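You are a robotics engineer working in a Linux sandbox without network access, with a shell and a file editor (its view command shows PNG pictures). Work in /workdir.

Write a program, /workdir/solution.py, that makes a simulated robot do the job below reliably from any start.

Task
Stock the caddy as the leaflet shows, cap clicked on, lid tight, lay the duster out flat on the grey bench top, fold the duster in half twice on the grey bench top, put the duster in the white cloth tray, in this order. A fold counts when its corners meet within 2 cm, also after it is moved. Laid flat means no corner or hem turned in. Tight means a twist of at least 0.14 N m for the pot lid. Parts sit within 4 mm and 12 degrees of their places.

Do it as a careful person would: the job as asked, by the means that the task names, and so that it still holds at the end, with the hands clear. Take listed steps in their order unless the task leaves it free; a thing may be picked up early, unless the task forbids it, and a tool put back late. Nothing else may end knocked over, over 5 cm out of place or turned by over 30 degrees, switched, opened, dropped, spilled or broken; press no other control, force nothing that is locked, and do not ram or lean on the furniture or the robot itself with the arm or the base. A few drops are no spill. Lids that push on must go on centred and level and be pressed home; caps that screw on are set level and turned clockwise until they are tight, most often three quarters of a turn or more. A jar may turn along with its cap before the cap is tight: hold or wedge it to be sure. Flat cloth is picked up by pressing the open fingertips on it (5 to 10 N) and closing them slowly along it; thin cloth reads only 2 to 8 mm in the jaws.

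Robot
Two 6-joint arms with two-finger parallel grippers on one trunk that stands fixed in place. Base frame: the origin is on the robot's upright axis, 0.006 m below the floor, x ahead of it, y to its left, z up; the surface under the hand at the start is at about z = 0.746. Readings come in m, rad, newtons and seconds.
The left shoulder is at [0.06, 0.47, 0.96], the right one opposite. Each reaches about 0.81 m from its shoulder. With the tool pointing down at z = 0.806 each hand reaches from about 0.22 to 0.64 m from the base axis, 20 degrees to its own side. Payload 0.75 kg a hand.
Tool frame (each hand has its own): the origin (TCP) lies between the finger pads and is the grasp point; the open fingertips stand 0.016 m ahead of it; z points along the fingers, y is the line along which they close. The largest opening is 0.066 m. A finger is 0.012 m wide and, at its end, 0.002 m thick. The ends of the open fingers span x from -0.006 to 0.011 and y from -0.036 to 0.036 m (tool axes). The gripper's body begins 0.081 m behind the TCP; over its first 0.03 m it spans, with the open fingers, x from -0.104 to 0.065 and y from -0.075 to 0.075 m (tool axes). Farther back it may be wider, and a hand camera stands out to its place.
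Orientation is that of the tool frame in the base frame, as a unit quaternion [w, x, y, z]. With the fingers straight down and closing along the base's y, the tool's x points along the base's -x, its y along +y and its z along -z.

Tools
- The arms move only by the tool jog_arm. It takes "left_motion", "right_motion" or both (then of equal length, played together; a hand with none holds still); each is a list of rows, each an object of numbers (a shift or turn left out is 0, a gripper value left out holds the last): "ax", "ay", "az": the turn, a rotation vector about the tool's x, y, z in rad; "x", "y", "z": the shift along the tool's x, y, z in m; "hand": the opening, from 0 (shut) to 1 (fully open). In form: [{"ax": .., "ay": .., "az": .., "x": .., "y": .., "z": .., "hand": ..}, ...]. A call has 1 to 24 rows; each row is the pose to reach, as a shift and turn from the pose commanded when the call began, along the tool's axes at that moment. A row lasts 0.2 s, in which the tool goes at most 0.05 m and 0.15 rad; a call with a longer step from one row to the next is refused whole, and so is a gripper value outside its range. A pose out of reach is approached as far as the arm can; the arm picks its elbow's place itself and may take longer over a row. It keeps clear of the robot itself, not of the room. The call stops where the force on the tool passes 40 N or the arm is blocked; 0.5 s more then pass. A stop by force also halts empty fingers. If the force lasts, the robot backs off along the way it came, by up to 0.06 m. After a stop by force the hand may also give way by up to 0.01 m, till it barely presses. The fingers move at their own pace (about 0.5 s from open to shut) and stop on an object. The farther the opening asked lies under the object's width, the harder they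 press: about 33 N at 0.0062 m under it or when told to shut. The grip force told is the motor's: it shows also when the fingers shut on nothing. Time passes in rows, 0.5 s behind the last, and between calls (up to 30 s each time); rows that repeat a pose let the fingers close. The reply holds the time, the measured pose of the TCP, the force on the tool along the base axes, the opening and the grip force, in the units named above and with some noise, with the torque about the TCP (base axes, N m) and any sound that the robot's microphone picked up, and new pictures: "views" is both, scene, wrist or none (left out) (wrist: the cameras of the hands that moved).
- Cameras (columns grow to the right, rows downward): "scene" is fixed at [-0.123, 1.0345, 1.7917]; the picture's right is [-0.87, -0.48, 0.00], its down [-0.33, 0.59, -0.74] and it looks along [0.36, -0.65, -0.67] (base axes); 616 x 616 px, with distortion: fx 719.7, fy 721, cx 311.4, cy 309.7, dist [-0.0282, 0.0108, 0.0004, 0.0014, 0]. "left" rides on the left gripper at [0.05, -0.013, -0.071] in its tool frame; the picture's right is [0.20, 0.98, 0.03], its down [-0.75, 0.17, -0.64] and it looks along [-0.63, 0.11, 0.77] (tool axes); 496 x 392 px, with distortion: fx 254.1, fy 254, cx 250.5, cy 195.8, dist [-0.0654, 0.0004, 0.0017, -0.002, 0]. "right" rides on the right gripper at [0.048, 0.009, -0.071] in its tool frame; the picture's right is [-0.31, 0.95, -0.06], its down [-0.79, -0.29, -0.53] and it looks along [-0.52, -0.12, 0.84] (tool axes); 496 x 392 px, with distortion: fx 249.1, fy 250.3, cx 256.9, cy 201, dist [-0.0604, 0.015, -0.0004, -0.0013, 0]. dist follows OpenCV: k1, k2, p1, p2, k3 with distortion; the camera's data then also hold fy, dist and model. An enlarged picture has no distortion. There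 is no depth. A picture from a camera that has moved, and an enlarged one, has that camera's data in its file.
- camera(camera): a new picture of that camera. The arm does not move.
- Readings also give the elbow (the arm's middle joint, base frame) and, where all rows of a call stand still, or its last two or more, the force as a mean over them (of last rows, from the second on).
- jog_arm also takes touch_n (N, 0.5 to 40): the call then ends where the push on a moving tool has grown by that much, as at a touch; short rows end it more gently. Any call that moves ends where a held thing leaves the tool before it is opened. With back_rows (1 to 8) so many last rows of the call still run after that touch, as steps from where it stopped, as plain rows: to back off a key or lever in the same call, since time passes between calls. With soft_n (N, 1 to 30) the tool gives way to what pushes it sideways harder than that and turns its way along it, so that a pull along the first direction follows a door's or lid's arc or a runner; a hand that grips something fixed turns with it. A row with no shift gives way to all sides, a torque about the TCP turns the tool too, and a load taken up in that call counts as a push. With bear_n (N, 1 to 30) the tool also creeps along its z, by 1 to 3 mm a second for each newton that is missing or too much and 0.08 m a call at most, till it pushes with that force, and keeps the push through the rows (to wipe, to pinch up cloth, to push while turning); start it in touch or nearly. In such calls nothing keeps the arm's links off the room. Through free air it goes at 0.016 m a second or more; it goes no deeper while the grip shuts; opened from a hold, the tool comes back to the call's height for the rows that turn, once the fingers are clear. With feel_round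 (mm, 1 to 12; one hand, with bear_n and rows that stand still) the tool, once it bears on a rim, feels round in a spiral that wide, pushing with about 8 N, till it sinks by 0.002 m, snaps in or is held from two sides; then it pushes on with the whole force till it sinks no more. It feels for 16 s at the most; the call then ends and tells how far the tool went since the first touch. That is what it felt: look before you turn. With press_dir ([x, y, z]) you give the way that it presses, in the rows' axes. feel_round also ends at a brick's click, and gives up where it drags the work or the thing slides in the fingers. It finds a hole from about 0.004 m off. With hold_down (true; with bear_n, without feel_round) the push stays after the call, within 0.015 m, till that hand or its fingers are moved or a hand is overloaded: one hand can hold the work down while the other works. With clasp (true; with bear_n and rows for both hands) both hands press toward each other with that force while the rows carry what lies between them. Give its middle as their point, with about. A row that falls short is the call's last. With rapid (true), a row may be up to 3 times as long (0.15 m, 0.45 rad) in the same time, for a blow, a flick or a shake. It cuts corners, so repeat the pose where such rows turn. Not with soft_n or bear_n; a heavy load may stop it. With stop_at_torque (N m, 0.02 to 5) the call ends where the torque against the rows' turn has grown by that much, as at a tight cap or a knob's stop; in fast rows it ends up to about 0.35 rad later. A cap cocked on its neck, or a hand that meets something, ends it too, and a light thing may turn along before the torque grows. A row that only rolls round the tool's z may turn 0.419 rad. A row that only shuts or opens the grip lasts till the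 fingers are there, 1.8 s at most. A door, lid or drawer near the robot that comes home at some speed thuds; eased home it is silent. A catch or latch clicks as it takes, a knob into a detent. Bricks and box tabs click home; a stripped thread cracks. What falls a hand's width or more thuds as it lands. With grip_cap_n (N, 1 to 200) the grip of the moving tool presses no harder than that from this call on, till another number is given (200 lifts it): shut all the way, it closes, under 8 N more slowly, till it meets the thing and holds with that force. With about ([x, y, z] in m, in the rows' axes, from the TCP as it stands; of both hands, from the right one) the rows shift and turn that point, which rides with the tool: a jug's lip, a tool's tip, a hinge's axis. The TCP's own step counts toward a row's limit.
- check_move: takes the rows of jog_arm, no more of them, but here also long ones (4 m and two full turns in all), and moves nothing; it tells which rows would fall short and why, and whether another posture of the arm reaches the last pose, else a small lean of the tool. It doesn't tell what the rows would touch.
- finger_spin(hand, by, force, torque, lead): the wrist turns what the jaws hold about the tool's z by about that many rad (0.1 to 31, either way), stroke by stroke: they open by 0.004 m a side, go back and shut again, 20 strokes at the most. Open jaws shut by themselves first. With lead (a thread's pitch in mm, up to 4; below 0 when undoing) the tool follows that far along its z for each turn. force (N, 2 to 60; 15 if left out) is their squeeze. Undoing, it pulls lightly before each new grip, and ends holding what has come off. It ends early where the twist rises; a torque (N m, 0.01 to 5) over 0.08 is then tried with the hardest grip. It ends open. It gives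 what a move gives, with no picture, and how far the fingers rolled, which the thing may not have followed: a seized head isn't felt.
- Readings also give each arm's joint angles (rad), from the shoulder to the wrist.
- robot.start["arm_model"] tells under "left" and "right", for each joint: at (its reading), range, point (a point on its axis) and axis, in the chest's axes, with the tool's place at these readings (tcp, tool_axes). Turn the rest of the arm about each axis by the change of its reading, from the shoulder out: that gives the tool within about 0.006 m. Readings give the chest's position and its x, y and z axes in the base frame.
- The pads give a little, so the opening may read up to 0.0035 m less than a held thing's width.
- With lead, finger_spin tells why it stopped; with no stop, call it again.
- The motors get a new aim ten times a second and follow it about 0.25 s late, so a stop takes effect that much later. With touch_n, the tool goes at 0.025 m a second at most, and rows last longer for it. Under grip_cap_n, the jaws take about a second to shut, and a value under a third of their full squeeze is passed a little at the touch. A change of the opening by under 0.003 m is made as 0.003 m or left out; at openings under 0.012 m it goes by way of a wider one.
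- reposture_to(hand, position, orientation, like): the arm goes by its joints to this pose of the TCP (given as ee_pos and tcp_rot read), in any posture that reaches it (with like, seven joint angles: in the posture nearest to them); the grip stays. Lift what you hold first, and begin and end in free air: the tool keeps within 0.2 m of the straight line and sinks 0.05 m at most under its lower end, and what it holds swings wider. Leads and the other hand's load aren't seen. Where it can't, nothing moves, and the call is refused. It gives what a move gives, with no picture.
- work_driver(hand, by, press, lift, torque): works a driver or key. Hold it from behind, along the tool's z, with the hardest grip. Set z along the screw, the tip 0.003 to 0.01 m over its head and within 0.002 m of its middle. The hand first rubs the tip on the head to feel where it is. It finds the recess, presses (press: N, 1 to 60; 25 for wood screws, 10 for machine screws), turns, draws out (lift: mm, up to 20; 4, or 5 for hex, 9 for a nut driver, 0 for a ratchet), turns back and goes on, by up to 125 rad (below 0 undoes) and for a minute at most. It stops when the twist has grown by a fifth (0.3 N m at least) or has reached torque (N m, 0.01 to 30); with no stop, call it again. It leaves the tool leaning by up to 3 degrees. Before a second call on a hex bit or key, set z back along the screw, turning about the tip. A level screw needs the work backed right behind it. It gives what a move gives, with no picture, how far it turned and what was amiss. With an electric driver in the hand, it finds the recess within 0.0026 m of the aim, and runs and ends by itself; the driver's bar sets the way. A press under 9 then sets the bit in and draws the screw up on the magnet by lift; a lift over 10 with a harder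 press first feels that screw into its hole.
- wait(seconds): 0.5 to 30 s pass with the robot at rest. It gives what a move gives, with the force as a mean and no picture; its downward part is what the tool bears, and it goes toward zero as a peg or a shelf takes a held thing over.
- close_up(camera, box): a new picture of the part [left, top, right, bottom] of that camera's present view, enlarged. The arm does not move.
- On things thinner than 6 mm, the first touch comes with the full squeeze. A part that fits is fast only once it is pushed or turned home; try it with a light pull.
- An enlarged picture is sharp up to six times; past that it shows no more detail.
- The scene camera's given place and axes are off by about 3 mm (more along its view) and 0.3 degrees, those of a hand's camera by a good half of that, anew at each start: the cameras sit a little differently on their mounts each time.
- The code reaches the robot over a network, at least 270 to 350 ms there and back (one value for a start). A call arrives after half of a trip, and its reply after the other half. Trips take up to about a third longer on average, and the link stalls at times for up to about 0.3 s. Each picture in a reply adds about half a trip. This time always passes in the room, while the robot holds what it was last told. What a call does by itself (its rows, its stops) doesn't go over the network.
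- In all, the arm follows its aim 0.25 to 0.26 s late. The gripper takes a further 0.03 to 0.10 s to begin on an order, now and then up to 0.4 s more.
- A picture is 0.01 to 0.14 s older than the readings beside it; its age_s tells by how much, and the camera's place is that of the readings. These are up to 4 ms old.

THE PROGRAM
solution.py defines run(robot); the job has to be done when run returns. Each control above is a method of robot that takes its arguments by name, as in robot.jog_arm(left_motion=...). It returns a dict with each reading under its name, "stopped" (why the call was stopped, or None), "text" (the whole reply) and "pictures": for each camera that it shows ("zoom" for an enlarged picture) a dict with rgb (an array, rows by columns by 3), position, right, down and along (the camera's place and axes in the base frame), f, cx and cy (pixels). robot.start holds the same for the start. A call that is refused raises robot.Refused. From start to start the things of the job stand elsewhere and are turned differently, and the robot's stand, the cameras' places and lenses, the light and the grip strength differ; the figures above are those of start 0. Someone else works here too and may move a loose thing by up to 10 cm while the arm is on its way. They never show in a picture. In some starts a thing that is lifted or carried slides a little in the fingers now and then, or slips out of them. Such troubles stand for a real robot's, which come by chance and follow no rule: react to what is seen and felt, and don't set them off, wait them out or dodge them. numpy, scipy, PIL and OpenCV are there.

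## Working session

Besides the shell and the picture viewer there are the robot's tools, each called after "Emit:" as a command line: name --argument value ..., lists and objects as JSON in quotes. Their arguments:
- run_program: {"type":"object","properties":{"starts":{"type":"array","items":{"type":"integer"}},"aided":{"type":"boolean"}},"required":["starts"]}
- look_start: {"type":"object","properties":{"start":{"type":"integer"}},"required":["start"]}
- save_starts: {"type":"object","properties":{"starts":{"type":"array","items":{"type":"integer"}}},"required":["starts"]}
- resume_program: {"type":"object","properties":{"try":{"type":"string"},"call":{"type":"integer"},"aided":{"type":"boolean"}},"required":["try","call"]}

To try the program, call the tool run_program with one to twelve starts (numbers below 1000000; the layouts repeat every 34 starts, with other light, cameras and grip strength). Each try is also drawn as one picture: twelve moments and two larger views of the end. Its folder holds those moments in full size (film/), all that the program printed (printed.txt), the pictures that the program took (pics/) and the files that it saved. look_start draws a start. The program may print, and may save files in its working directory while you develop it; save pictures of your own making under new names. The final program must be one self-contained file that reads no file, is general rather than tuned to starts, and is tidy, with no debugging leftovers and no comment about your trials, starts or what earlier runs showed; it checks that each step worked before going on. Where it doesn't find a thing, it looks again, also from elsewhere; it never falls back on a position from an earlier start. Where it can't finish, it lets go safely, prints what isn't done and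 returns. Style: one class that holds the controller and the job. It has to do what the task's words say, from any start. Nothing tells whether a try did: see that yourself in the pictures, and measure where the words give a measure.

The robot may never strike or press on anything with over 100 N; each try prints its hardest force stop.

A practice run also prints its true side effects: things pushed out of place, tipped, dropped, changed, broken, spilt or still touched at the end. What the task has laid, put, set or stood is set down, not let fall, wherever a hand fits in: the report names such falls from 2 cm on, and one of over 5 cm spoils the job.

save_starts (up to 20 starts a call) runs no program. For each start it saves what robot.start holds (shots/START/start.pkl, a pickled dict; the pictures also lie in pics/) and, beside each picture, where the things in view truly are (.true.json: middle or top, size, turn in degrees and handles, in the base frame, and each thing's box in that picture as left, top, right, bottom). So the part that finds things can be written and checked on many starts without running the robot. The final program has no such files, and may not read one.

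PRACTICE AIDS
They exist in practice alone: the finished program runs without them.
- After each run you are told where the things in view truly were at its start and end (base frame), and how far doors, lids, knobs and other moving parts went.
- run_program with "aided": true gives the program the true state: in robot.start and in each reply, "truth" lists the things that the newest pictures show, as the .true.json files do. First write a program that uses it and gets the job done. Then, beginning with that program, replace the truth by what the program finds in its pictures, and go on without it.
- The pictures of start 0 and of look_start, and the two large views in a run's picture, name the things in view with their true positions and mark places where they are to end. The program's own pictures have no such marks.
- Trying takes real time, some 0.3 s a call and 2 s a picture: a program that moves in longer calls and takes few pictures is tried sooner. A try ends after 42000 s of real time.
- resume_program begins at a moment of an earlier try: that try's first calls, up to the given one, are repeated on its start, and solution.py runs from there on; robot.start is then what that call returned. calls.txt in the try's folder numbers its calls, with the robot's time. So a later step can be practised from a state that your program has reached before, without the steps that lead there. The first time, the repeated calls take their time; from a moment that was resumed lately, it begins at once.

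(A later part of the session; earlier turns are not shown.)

View /workdir/tmp/o.png

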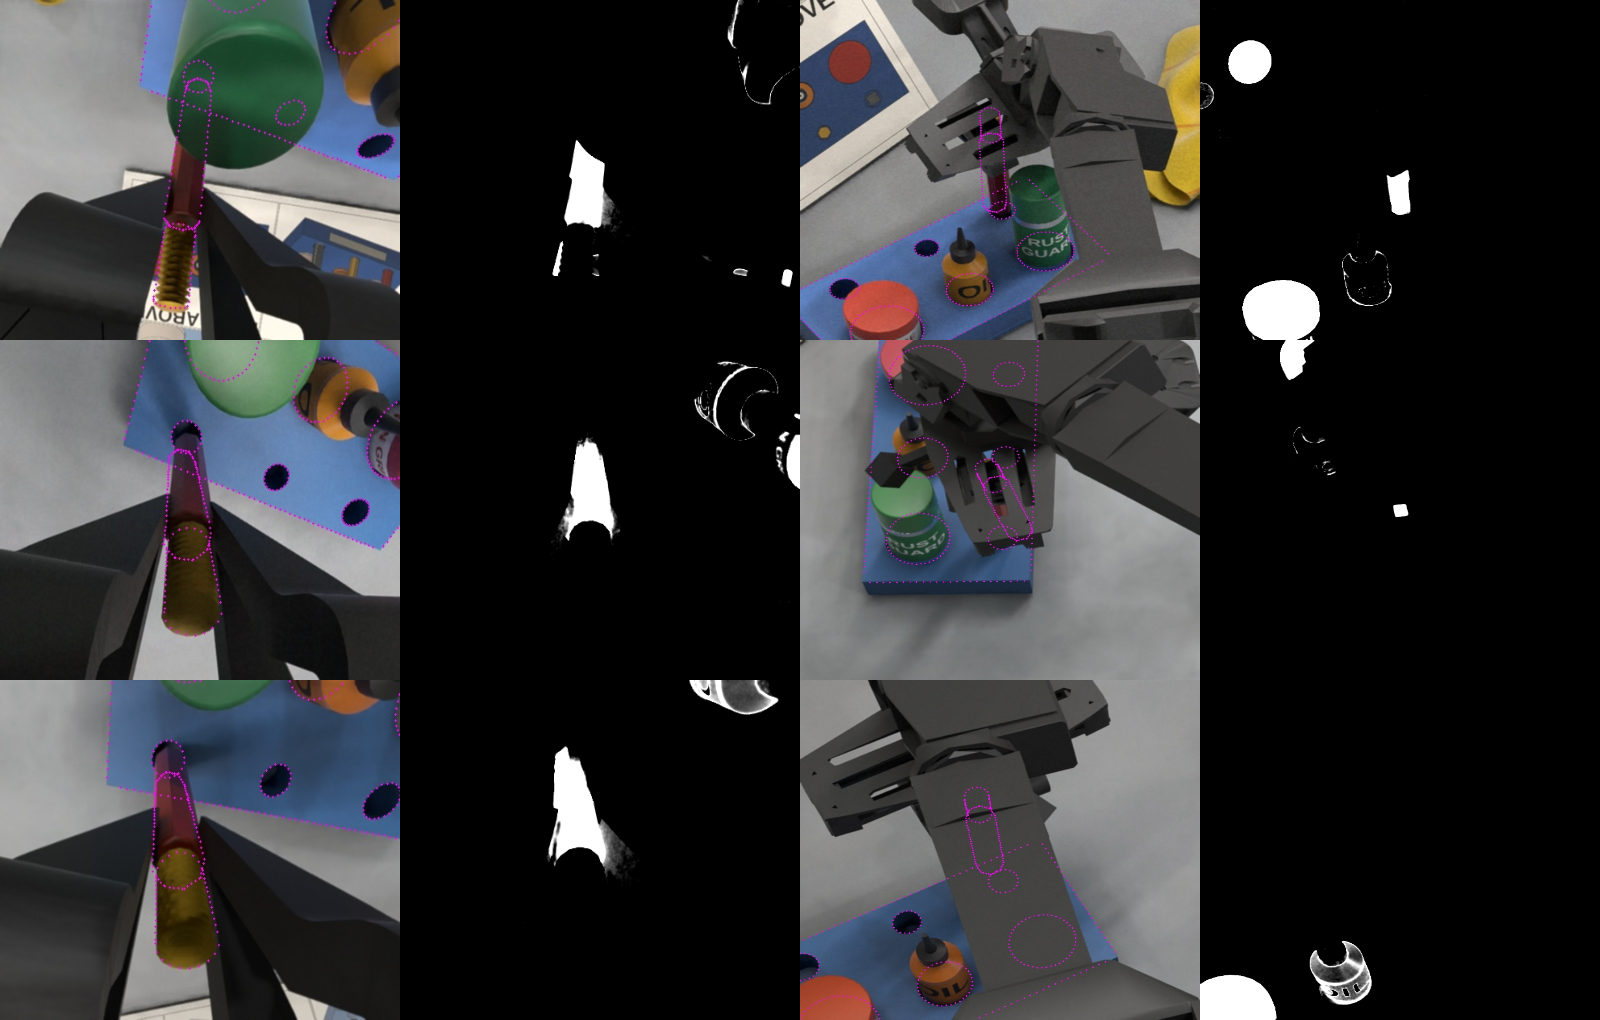

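```bash
cd /workdir && export PYTHONPATH=$PYTHONPATH:.; cat > tmp/f.sh <<'EOF'
awk -v a=$2 -v b=$3 '/^\[/{n=substr($1,2)+0; if(n>=a&&n<=b)print}' /workdir/runs/$1/notes.txt | grep -v "MARK\|RESYNC" | sed 's/  */ /g' | cut -c1-${4:-190}; echo
EOF
bash tmp/f.sh 117_start101 425 441;bash tmp/f.sh 117_start93 446 458; bash tmp/f.sh 117_start69 531 545;  bash tmp/f.sh 117_start69 580 588; bash tmp/f.sh 117_start86 765 775; python tmp/show.py 4 400 117_start101:433,439 117_start93:450,455
```

```text
[425 823.2] cloth area 0.577 sides [255. 219. 220. 255.] dent 19 | (0.56, 45) [[361, 146, 1], [334, -107, 1], [566, -32, 1], [607, 116, 1]] ('GAP', [247, 243, 254, 153, 271, 352])
[425 823.2] hem 1.857 [0.35 0.15] 0.6858 [ 0.33 -0.11] 0.0063
[425 823.2] grips -1 [0.35 0.15] [ 0.33 -0.11] [17, 19] True
[427 827.5] aim left [-0.27 -1.76] 1.0
[428 827.5] aim right [1.47 1.62] 1.0
[432 836.3] pinch left 0.036 4.5 0.0008 [-3.4 3.2 1.7] [ 0.49 -2. 4.54] [381.87 104.19] lean 0.28
[432 836.3] pinch right 0.036 4.5 0.0039 [-2.6 -2. 5.4] [-1.22 1.86 3.07] [372.06 -67.09] lean 0.0
[437 845.2] pinch left 0.042 6.5 0.0022 [ 2.6 -5.1 -0.2] [-1.39 -2.04 4.2 ] [381.87 104.19] lean 0.2821
[438 845.2] SNAP pinched [[395, 113, 0], [367, -77, 0], [566, -37, 1], [599, 137, 1]] [0.0022, 0.0039] [4, 3]
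[439 850.2] FAILED fold_duster the duster slipped out of the fingers
[441 854.5] >> jog_arm stopped in row 6 (left hand): the held thing left the tool; the commanded pose is now the measured one | 
[441 854.5] FAILED fold_duster stopped in row 6 (left hand): the held thing left the tool; the commanded pose is now the measured one

[449 877.8] pinch left 0.036 4.5 0.0018 [-2.6 2.9 1.7] [-1.95 0.48 2.11] [360.26 20.29] lean 0.0
[449 877.8] pinch right 0.036 4.5 0.0051 [-3.9 -2.3 3.1] [ 1.64 -1.28 5.03] [ 393.86 -126.77] lean 0.28
[450 877.8] SNAP pinched [[352, 28, 1], [361, -152, 8], [569, -94, 1], [568, 39, 1]] [0.0018, 0.0051] [2, 5]
[452 884.4] span 0.195 0.1967 [ 8.9 -6.7 3.8] [ 4.9 1.3 -0.6]
[453 885.9] span 0.21 0.2074 [ 8.3 -6.6 4.1] [ 3.4 2.2 -0.7]
[454 887.7] span 0.225 0.2247 [ 8.8 -6. 3.6] [4.9 2.5 0.1]
[455 889.2] span 0.24 0.2343 [ 9. -6.9 2.8] [9.4 3.2 2.5]
[456 890.7] span 0.255 0.2427 [ 8.6 -7.3 3.1] [-2.1 2.6 -3.6]
[457 892.3] span 0.27 0.2519 [ 8.5 -9.8 2.8] [7.2 5.8 1.9]
[458 894.6] >> jog_arm stopped in row 3 (right hand): the held thing left the tool; the commanded pose is now the measured one | 
[458 894.6] FAILED fold_duster stopped in row 3 (right hand): the held thing left the tool; the commanded pose is now the measured one

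[534 1024.8] pinch right 0.036 4.5 0.0022 [7.6 2.4 1.4] [ 4.82 -4.36 5.76] [ 586.31 -131.04] lean 0.56
[534 1024.8] pinch left 0.036 4.5 0.0022 [ 3.6 -2.1 -2.1] [ 0.71 -0.32 3.55] [484.19 112.4 ] lean 0.14
[535 1024.8] SNAP pinched [[282, 87, 1], [382, -245, 7], [592, -143, 1], [482, 124, 1]] [0.0022, 0.0022] [3, 5]
[537 1031.6] span 0.2693 0.2696 [ 3.4 -4.3 1. ] [ 0.9 0.6 -1.6]
[538 1033.1] span 0.2843 0.2852 [ 2.9 -4.5 1. ] [-0.9 0. -2.7]
[539 1034.5] span 0.2993 0.298 [ 4.1 -4.3 2.7] [-5.4 1.1 -2.3]
[540 1036.0] span 0.31 0.3049 [ 3.8 -5.7 1.6] [-6.6 1.8 -0.9]
[541 1036.0] SNAP hanging [[330, 120, 133], [420, -213, 108], [434, -201, 356], [341, 83, 354]] [0.0022, 0.002] [360, 361]
[541 1036.0] LAY 0.272 True
[544 1041.0] SNAP flung [[248, 94, 3], [327, -236, 13], [465, -193, 128], [370, 85, 129]] [0.0022, 0.002] [135, 133]
[544 1041.0] less hanging right 0.09 0.08 0.85 0.4857
[544 1041.0] less hanging right 0.025 0.055 0.5 0.3571
[545 1047.3] >> jog_arm stopped in row 20 (right hand): the held thing left the tool; the commanded pose is now the measured one | 
[545 1047.3] FAILED fold_duster stopped in row 20 (right hand): the held thing left the tool; the commanded pose is now the measured one

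[580 1114.7] aim right [0.14 1.04] 1.0
[581 1114.7] aim left [-0.03 -0.21] 1.0
[585 1123.8] pinch right 0.036 4.5 0.0018 [ 2.4 -1. 1. ] [ 2.44 -5.12 4.87] [ 528.25 -155.97] lean 0.28
[585 1123.8] pinch left 0.036 4.5 0.003 [-4.2 5. 2.1] [ 1.44 -0.55 2.74] [439.4 102.99] lean 0.0
[586 1123.8] SNAP pinched [[254, 74, 1], [358, -158, 1], [515, -189, 1], [407, 116, 1]] [0.003, 0.0018] [2, 4]
[587 1126.0] >> jog_arm stopped in row 4 (right hand): the held thing left the tool; the commanded pose is now the measured one | 
[588 1128.2] FAILED fold_duster stopped in row 4 (right hand): the held thing left the tool; the commanded pose is now the measured one

[768 1348.8] pinch right 0.036 4.5 0.0 [ 4.6 4.1 -0.4] [ 0.86 -0.86 2.84] [431.55 -77.87] lean 0.14
[768 1348.8] pinch left 0.036 4.5 0.0024 [ 4.6 -2.9 -1.9] [ 0.03 -1.04 2.7 ] [453.58 193.54] lean 0.14
[773 1357.5] pinch right 0.042 6.5 0.0019 [ 3. 3.5 -1.9] [-0.84 0.25 2.83] [431.55 -77.87] lean 0.1443
[774 1357.5] SNAP pinched [[307, 229, -82], [271, -119, -65], [447, -97, 1], [459, 203, 1]] [0.0024, 0.0019] [2, 2]
[775 1362.1] FAILED fold_duster the duster slipped out of the fingers
```

```bash
cd /workdir && python - <<'EOF'
import glob,re
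for f in sorted(glob.glob('runs/09[56]*/notes.txt')+glob.glob('runs/117*/notes.txt')):
    out=[];cur=None
    for l in open(f):
        if 'SNAP pinched' in l: cur=[];w=re.findall(r'\]\] \[(.*?)\]',l)[0].replace('0.00','')
        elif '   span' in l and cur is not None:
            a,b=map(float,l.split('span')[1].split()[:2]);cur.append(round((a-b)*1000));last=b
        elif cur is not None and ('FAILED' in l or 'SNAP down' in l):
            out.append(f"({w}){' '.join(map(str,cur[-3:]))}@{last*1000 if cur else 0:.0f}{' X' if 'FAIL' in l else ''}");cur=None
    if out: print(f[5:-10],' | '.join(out))
EOF
```

```text
095_start35 (26, 22)-1 2 10@230 | (22, 26)2 8 15@241 | (22, 26)4 7 16@239 | (26, 19)-1 1 5@220 X | (33, 85)4 9 20@262 | (26, 3)4 9 20@235 | (22, 26)-2 4 12@243 | (22, 26)0 7 15@243
095_start37 (29, 27)0 0 2@308 | (27, 25)5 12 20@220 | (21, 25)1 2 9@216 | (21, 29)3 6 14@226 | (21, 21)8 15 24@231 | (22, 21)1 1 8@217 | (21, 25)-2 -2 6@219
095_start38 (25, 23)5 17@193 | (23, 23)-2 2 7@303 | (23, 23)-1 3 9@301 | (25, 22)0 4 9@301
095_start42 (27, 29)8 10 14@296 | (29, 19)1 3 9@301 | (24, 27)4 11 12@298
095_start45 (25, 27)2 4 11@259 | (25, 3)1 5 11@299 | (16, 25)-3 1 8@297 | (21, 21)1 3 10@230 | (27, 26)-2 1 9@232 | (24, 24)1 7 16@224 | (21, 22)0 7 14@227 | (24, 22)1 0 8@217 | (24, 21)4 3 12@213 | (26, 25)-1 0 10@216 | (24, 24)3 3 13@212 | (23, 26)2 8 19@221
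095_start49 (22, 23)-2 0 8@277 | (22, 23)-2 1 5@305 | (25, 23)-1 5 16@292 | (22, 22)0 7 6@304
095_start51 (31, 29)1 3 10@260 | (24, 24)19@176 | (26, 29)-1 0 7@303 | (24, 31)5 11 12@298
095_start52 (22, 24)-2 1 0@310 | (24, 2)2 3 3@307 | (26, 24)2 1 3@307 | (84, 24)6 6 16@239 | (28, 3)3 13@197 | (32, 4)4 9 18@207
095_start53 (2, 34)2 9 20@265 | (28, 25)-2 1 10@230 | (2, 25)-1 -1 6@295 | (2, 25)0 3 8@302 | (25, 22)0 5 9@301 | (25, 22)2 5 11@299 | (22, 22)-2 -1 10@293 | (22, 25)1 7 12@298 | (22, 22)-1 0 8@298 | (25, 22)-1 4 12@298
095_start54 (16, 27)0 0 8@279 | (27, 2)0 0 10@215 | (2, 23)2 -1 6@299
096_start34 (25, 37)7 14 27@228 | (25, 13)-2 0 8@280 | (19, 27)0 6 15@295 | (25, 29)-5 -2 5@305 | (22, 37)-2 2 6@304 | (29, 34)-6 -3 3@307 | (16, 19)13@182 | (25, 16)-1 3 14@226 | (24, 24)-7 1@209
096_start36 (24, 27)7 14 18@292 | (24, 27)-1 2 10@300 | (21, 24)2 8 9@301 | (18, 27)-1 4 7@303 | (24, 24)0 5 12@298 | (21, 24)-2 4 9@301 | (24, 27)0 2 6@304 | (24, 24)0 6 7@303 | (24, 24)-1 4 9@301 | (27, 24)1 6 7@303 | (3, 27)0 1 9@300 | (27, 3)2 9 9@302 | (39, 33)-1 1 6@304 | (24, 24)-1 1 6@304
096_start39 (19, 32)0 6 14@241 | (24, 25)1 3 12@228 | (25, 24)-1 4 14@230 | (22, 25)0 5 15@230 | (25, 25)-1 1 10@230 | (22, 22)2 5 12@228 | (19, 19)-2 1 9@301 | (22, 19)1 7 19@206 | (24, 3)2 5 13@212
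096_start40 (23, 31)-1 3 11@229 | (23, 27)-3 2 13@227 | (27, 27)-5 1 10@286 | (23, 27)-5 -1 8@302 | (2, 27)0 4 13@298 | (27, 23)-1 4 9@301 | (2, 23)-3 3 9@301 | (23, 23)-3 0 12@213 | (27, 23)-3 4 14@296 | (43, 23)-2 -2 7@286
096_start44 (24, 46)2 7 15@255 | (26, 16)5 8 16@294 | (28, 28)1 4 17@223 | (18, 22)@0 X | (36, 32)-7 -4 7@218 | (26, 16)-2 0 9@237 | (2, 24)-4 -3 5@220 | (18, 28)1 5 10@300 | (24, 24)-1 3 12@293 | (22, 24)-2 5 14@211
096_start47 (22, 26)0 -1 0@310 | (26, 29)0 0 0@310 | (26, 24)-1 0 0@310 | (24, 77)-2 4 13@242 | (24, 22)2 9 20@220 | (22, 22)1 7 15@295 | (29, 22)2 7 9@302 | (29, 24)3 8 13@297 | (24, 26)1 8 14@296
096_start48 (26, 32)2 4 9@301 | (26, 19)0 4 6@304 | (38, 26)1 2 11@297 | (32, 26)3 9 13@297 | (29, 22)0 4 8@302 | (32, 16)-1 4 14@296 | (35, 22)@0 X | (22, 22)-3 -1 1@309 | (22, 26)-2 0 9@299 | (19, 26)1 6 12@298 | (26, 26)-5 -3 5@301 | (19, 29)1 6 17@285 | (22, 22)-1 -1 9@292 | (26, 22)-1 -1 7@292
096_start55 (21, 35)5 11 11@299 X | (24, 39)-3 -2 8@252 | (23, 27)2 7 14@268 | (21, 22)-3 3 5@305 | (26, 22)-2 5 6@304 | (23, 23)-2 2 5@305 | (26, 23)-3 2 4@306 | (2, 27)2 2 9@290 | (27, 24)-2 3 4@306 | (42, 33)3 5 7@303 | (31, 29)-1 1 1@309 | (48, 84)0 2 2@308 | (23, 25)-1 2 8@302
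096_start56 (23, 19)-3 2 11@229 | (23, 27)2 4 16@276 | (3, 23)-1 5 6@304 | (27, 23)-5 -6 3@297 | (23, 23)-3 1 3@307 | (27, 19)-7 -4 4@304 | (27, 23)-3 2 2@308 | (27, 23)-4 1 1@309 | (27, 23)-5 -1 3@307 | (23, 19)-5 1 4@306 | (27, 23)-4 1 5@305
096_start57 (24, 24)3 8 14@296 | (21, 24)0 4 3@307 | (21, 18)0 5 10@300 | (21, 21)2 5 16@224 | (18, 24)-2 2 10@248 | (21, 24)3 9 18@207 | (14, 24)@0 X | (24, 32)1 5 13@242 | (24, 73)-2 11@199
096_start58 (3, 33)1 6 15@255 | (22, 22)-1 -1 1@309 | (19, 26)4 6 14@295 | (26, 22)1 6 7@303
117_start101 (22, 39)@0 X
117_start69 (2, 3)0 6 15@270 | (29, 37)0 0 8@254 | (43, 35)1 3 11@289 | (22, 22)-1 1 5@305 X | (25, 26)0 5 12@250 | (3, 18)@0 X | (2, 24)-1 0 9@242 | (26, 23)0 6 17@247
117_start76 (25, 32)1 3 11@294
117_start80 (34, 41)1 5 15@270 | (22, 2)0 5 9@301
117_start81 (21, 35)4 8 10@300 | (28, 38)1 7 8@302 | (24, 38)2 8 11@299 | (24, 28)1 2 10@298 | (28, 32)-2 -1 5@305 | (24, 21)1 4 10@300
117_start84 (31, 25)3 9 20@284 | (41, 22)1 3 11@296 | (31, 18)-2 3 5@305 | (29, 22)41@154
117_start86 (22, 29)0 5 7@303 | (24, 19)@0 X | (31, 29)-2 1 11@229 | (22, 19)-5 -4 5@235
117_start89 (21, 47)2 5 9@302 | (21, 26)-2 3 5@305
117_start92 (28, 32)-3 1 4@306 | (24, 24)-2 -1 6@304
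117_start93 (18, 51)6 12 18@252 X | (32, 16)-4 -3 5@241 | (21, 23)-3 -2 7@286 | (23, 25)-5 -3 5@295
117_start98 (29, 44)1 5 15@225 | (42, 36)-2 0 7@278
```

```bash
cd /workdir && export PYTHONPATH=$PYTHONPATH:.; cat > tmp/p4.py <<'EOF'
from dev.util import *
import re,os
D=[]
for run in sorted(glob.glob('runs/096*')+glob.glob('runs/117*')):
    run=run[5:];Vs=None
    for l in open(f'runs/{run}/notes.txt'):
        if ' cloth area' in l and '[[' in l and float(re.search(r'\| \(([\d.]+)',l)[1])>=.95:
            n=int(l[1:].split()[0]);Vs=Vs or views(run);own=np.array(eval(re.search(r'\[\[.*\]\]',l)[0]),float)/1000
            j=Dev.__new__(Dev);j.__dict__.update(pickle.load(open(f'runs/{run}/state_{n}_seen.pkl','rb')));vs=[load(Vs[n-1]),load(Vs[n])]
            g=level_grid(j.place['duster'][:3,3],.3,.0015);rim=rim_of(np.maximum(j.cloth_chart(vs,g+.002*UP),0),g);box=rim_box(rim);own+=j.level*UP
            crops=[]
            for i,c in enumerate(box):
                a,b=unit(box[(i+1)%4]-c),unit(box[i-1]-c);u,w=np.meshgrid(np.arange(-.012,.06,.0006),np.arange(-.012,.06,.0006));G=c+u[...,None]*a+w[...,None]*b+.002*UP
                v=vs[int(c[1]<box[:,1].mean())];crops.append(bgr(sample(v['image'],project(v,G))))
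            D.append(dict(run=run,n=n,open=float(re.search(r'\| \(([\d.]+)',l)[1]),rim=rim,box=box,own=own,crops=crops))
pickle.dump(D,open('tmp/flat.pkl','wb'));print(len(D))
EOF
python tmp/p4.py; cat > tmp/p5.py <<'EOF'
from dev.util import *
D=pickle.load(open('tmp/flat.pkl','rb'));C=[]
for d in D:
    for c,im in zip(d['box'],d['crops']):
        o=d['own'][length(d['own']-c).argmin()];C.append((length(d['rim']-c).min()*1e3,length(o-c)*1e3,(o-c)[2]*1e3,im))
C.sort(key=lambda c:c[0]);A=np.array([c[:3] for c in C])
for lo,hi in((0,4),(4,5),(5,6),(6,7),(7,8),(8,9),(9,11),(11,13),(13,16),(16,99)):
    k=(A[:,0]>=lo)&(A[:,0]<hi);print(lo,hi,k.sum(),np.sort(A[k,1]).round().astype(int)[-25:])
ims=[]
for c in [c for c in C if (c[0]>6.5 or c[1]>11) and c[0]<18][:112]:
    im=c[3].copy();cv2.putText(im,'%.0f %.0f z%.0f'%c[:3],(30,112),0,.42,(255,0,0));ims.append(im)
while len(ims)%14: ims.append(ims[0]*0)
mont(ims,'tmp/o.png',14)
EOF
python tmp/p5.py
```

```text
85
0 4 92 [ 32  33  33  35  35  35  37  39  40  41  41  43  44  50  53  56  60  72  74  76  81  86  92  92 105]
4 5 37 [ 3  4  4  4  4  4  5  5  5  6  6  6  7  7  7  7  7  8  8  8  8  8  9 15 17]
5 6 43 [ 4  4  4  4  5  5  5  5  6  6  6  6  6  6  6  6  6  7  7  8  8  9  9 11 14]
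6 7 41 [ 5  6  6  6  6  6  6  7  7  7  8  8  8  8  8  8  8  8  9  9 15 16 16 27 66]
7 8 26 [ 3  3  4  4  4  5  5  5  5  5  6  6  6  6  7  7  7  7  7  7  7  9  9  9 40]
8 9 19 [ 5  5  6  6  6  6  7  7  7  7  8  8  8  9  9  9  9 10 16]
9 11 16 [ 6  7  7  7  8  8  8 10 10 11 11 12 12 12 13 15]
11 13 14 [ 9  9 11 11 12 12 13 13 13 17 18 18 21 42]
13 16 17 [10 10 12 12 12 13 13 13 14 18 26 26 26 27 45 45 47]
16 99 35 [28 29 29 30 31 34 37 38 40 44 46 47 47 48 49 50 50 51 53 53 57 59 60 62 70]
```

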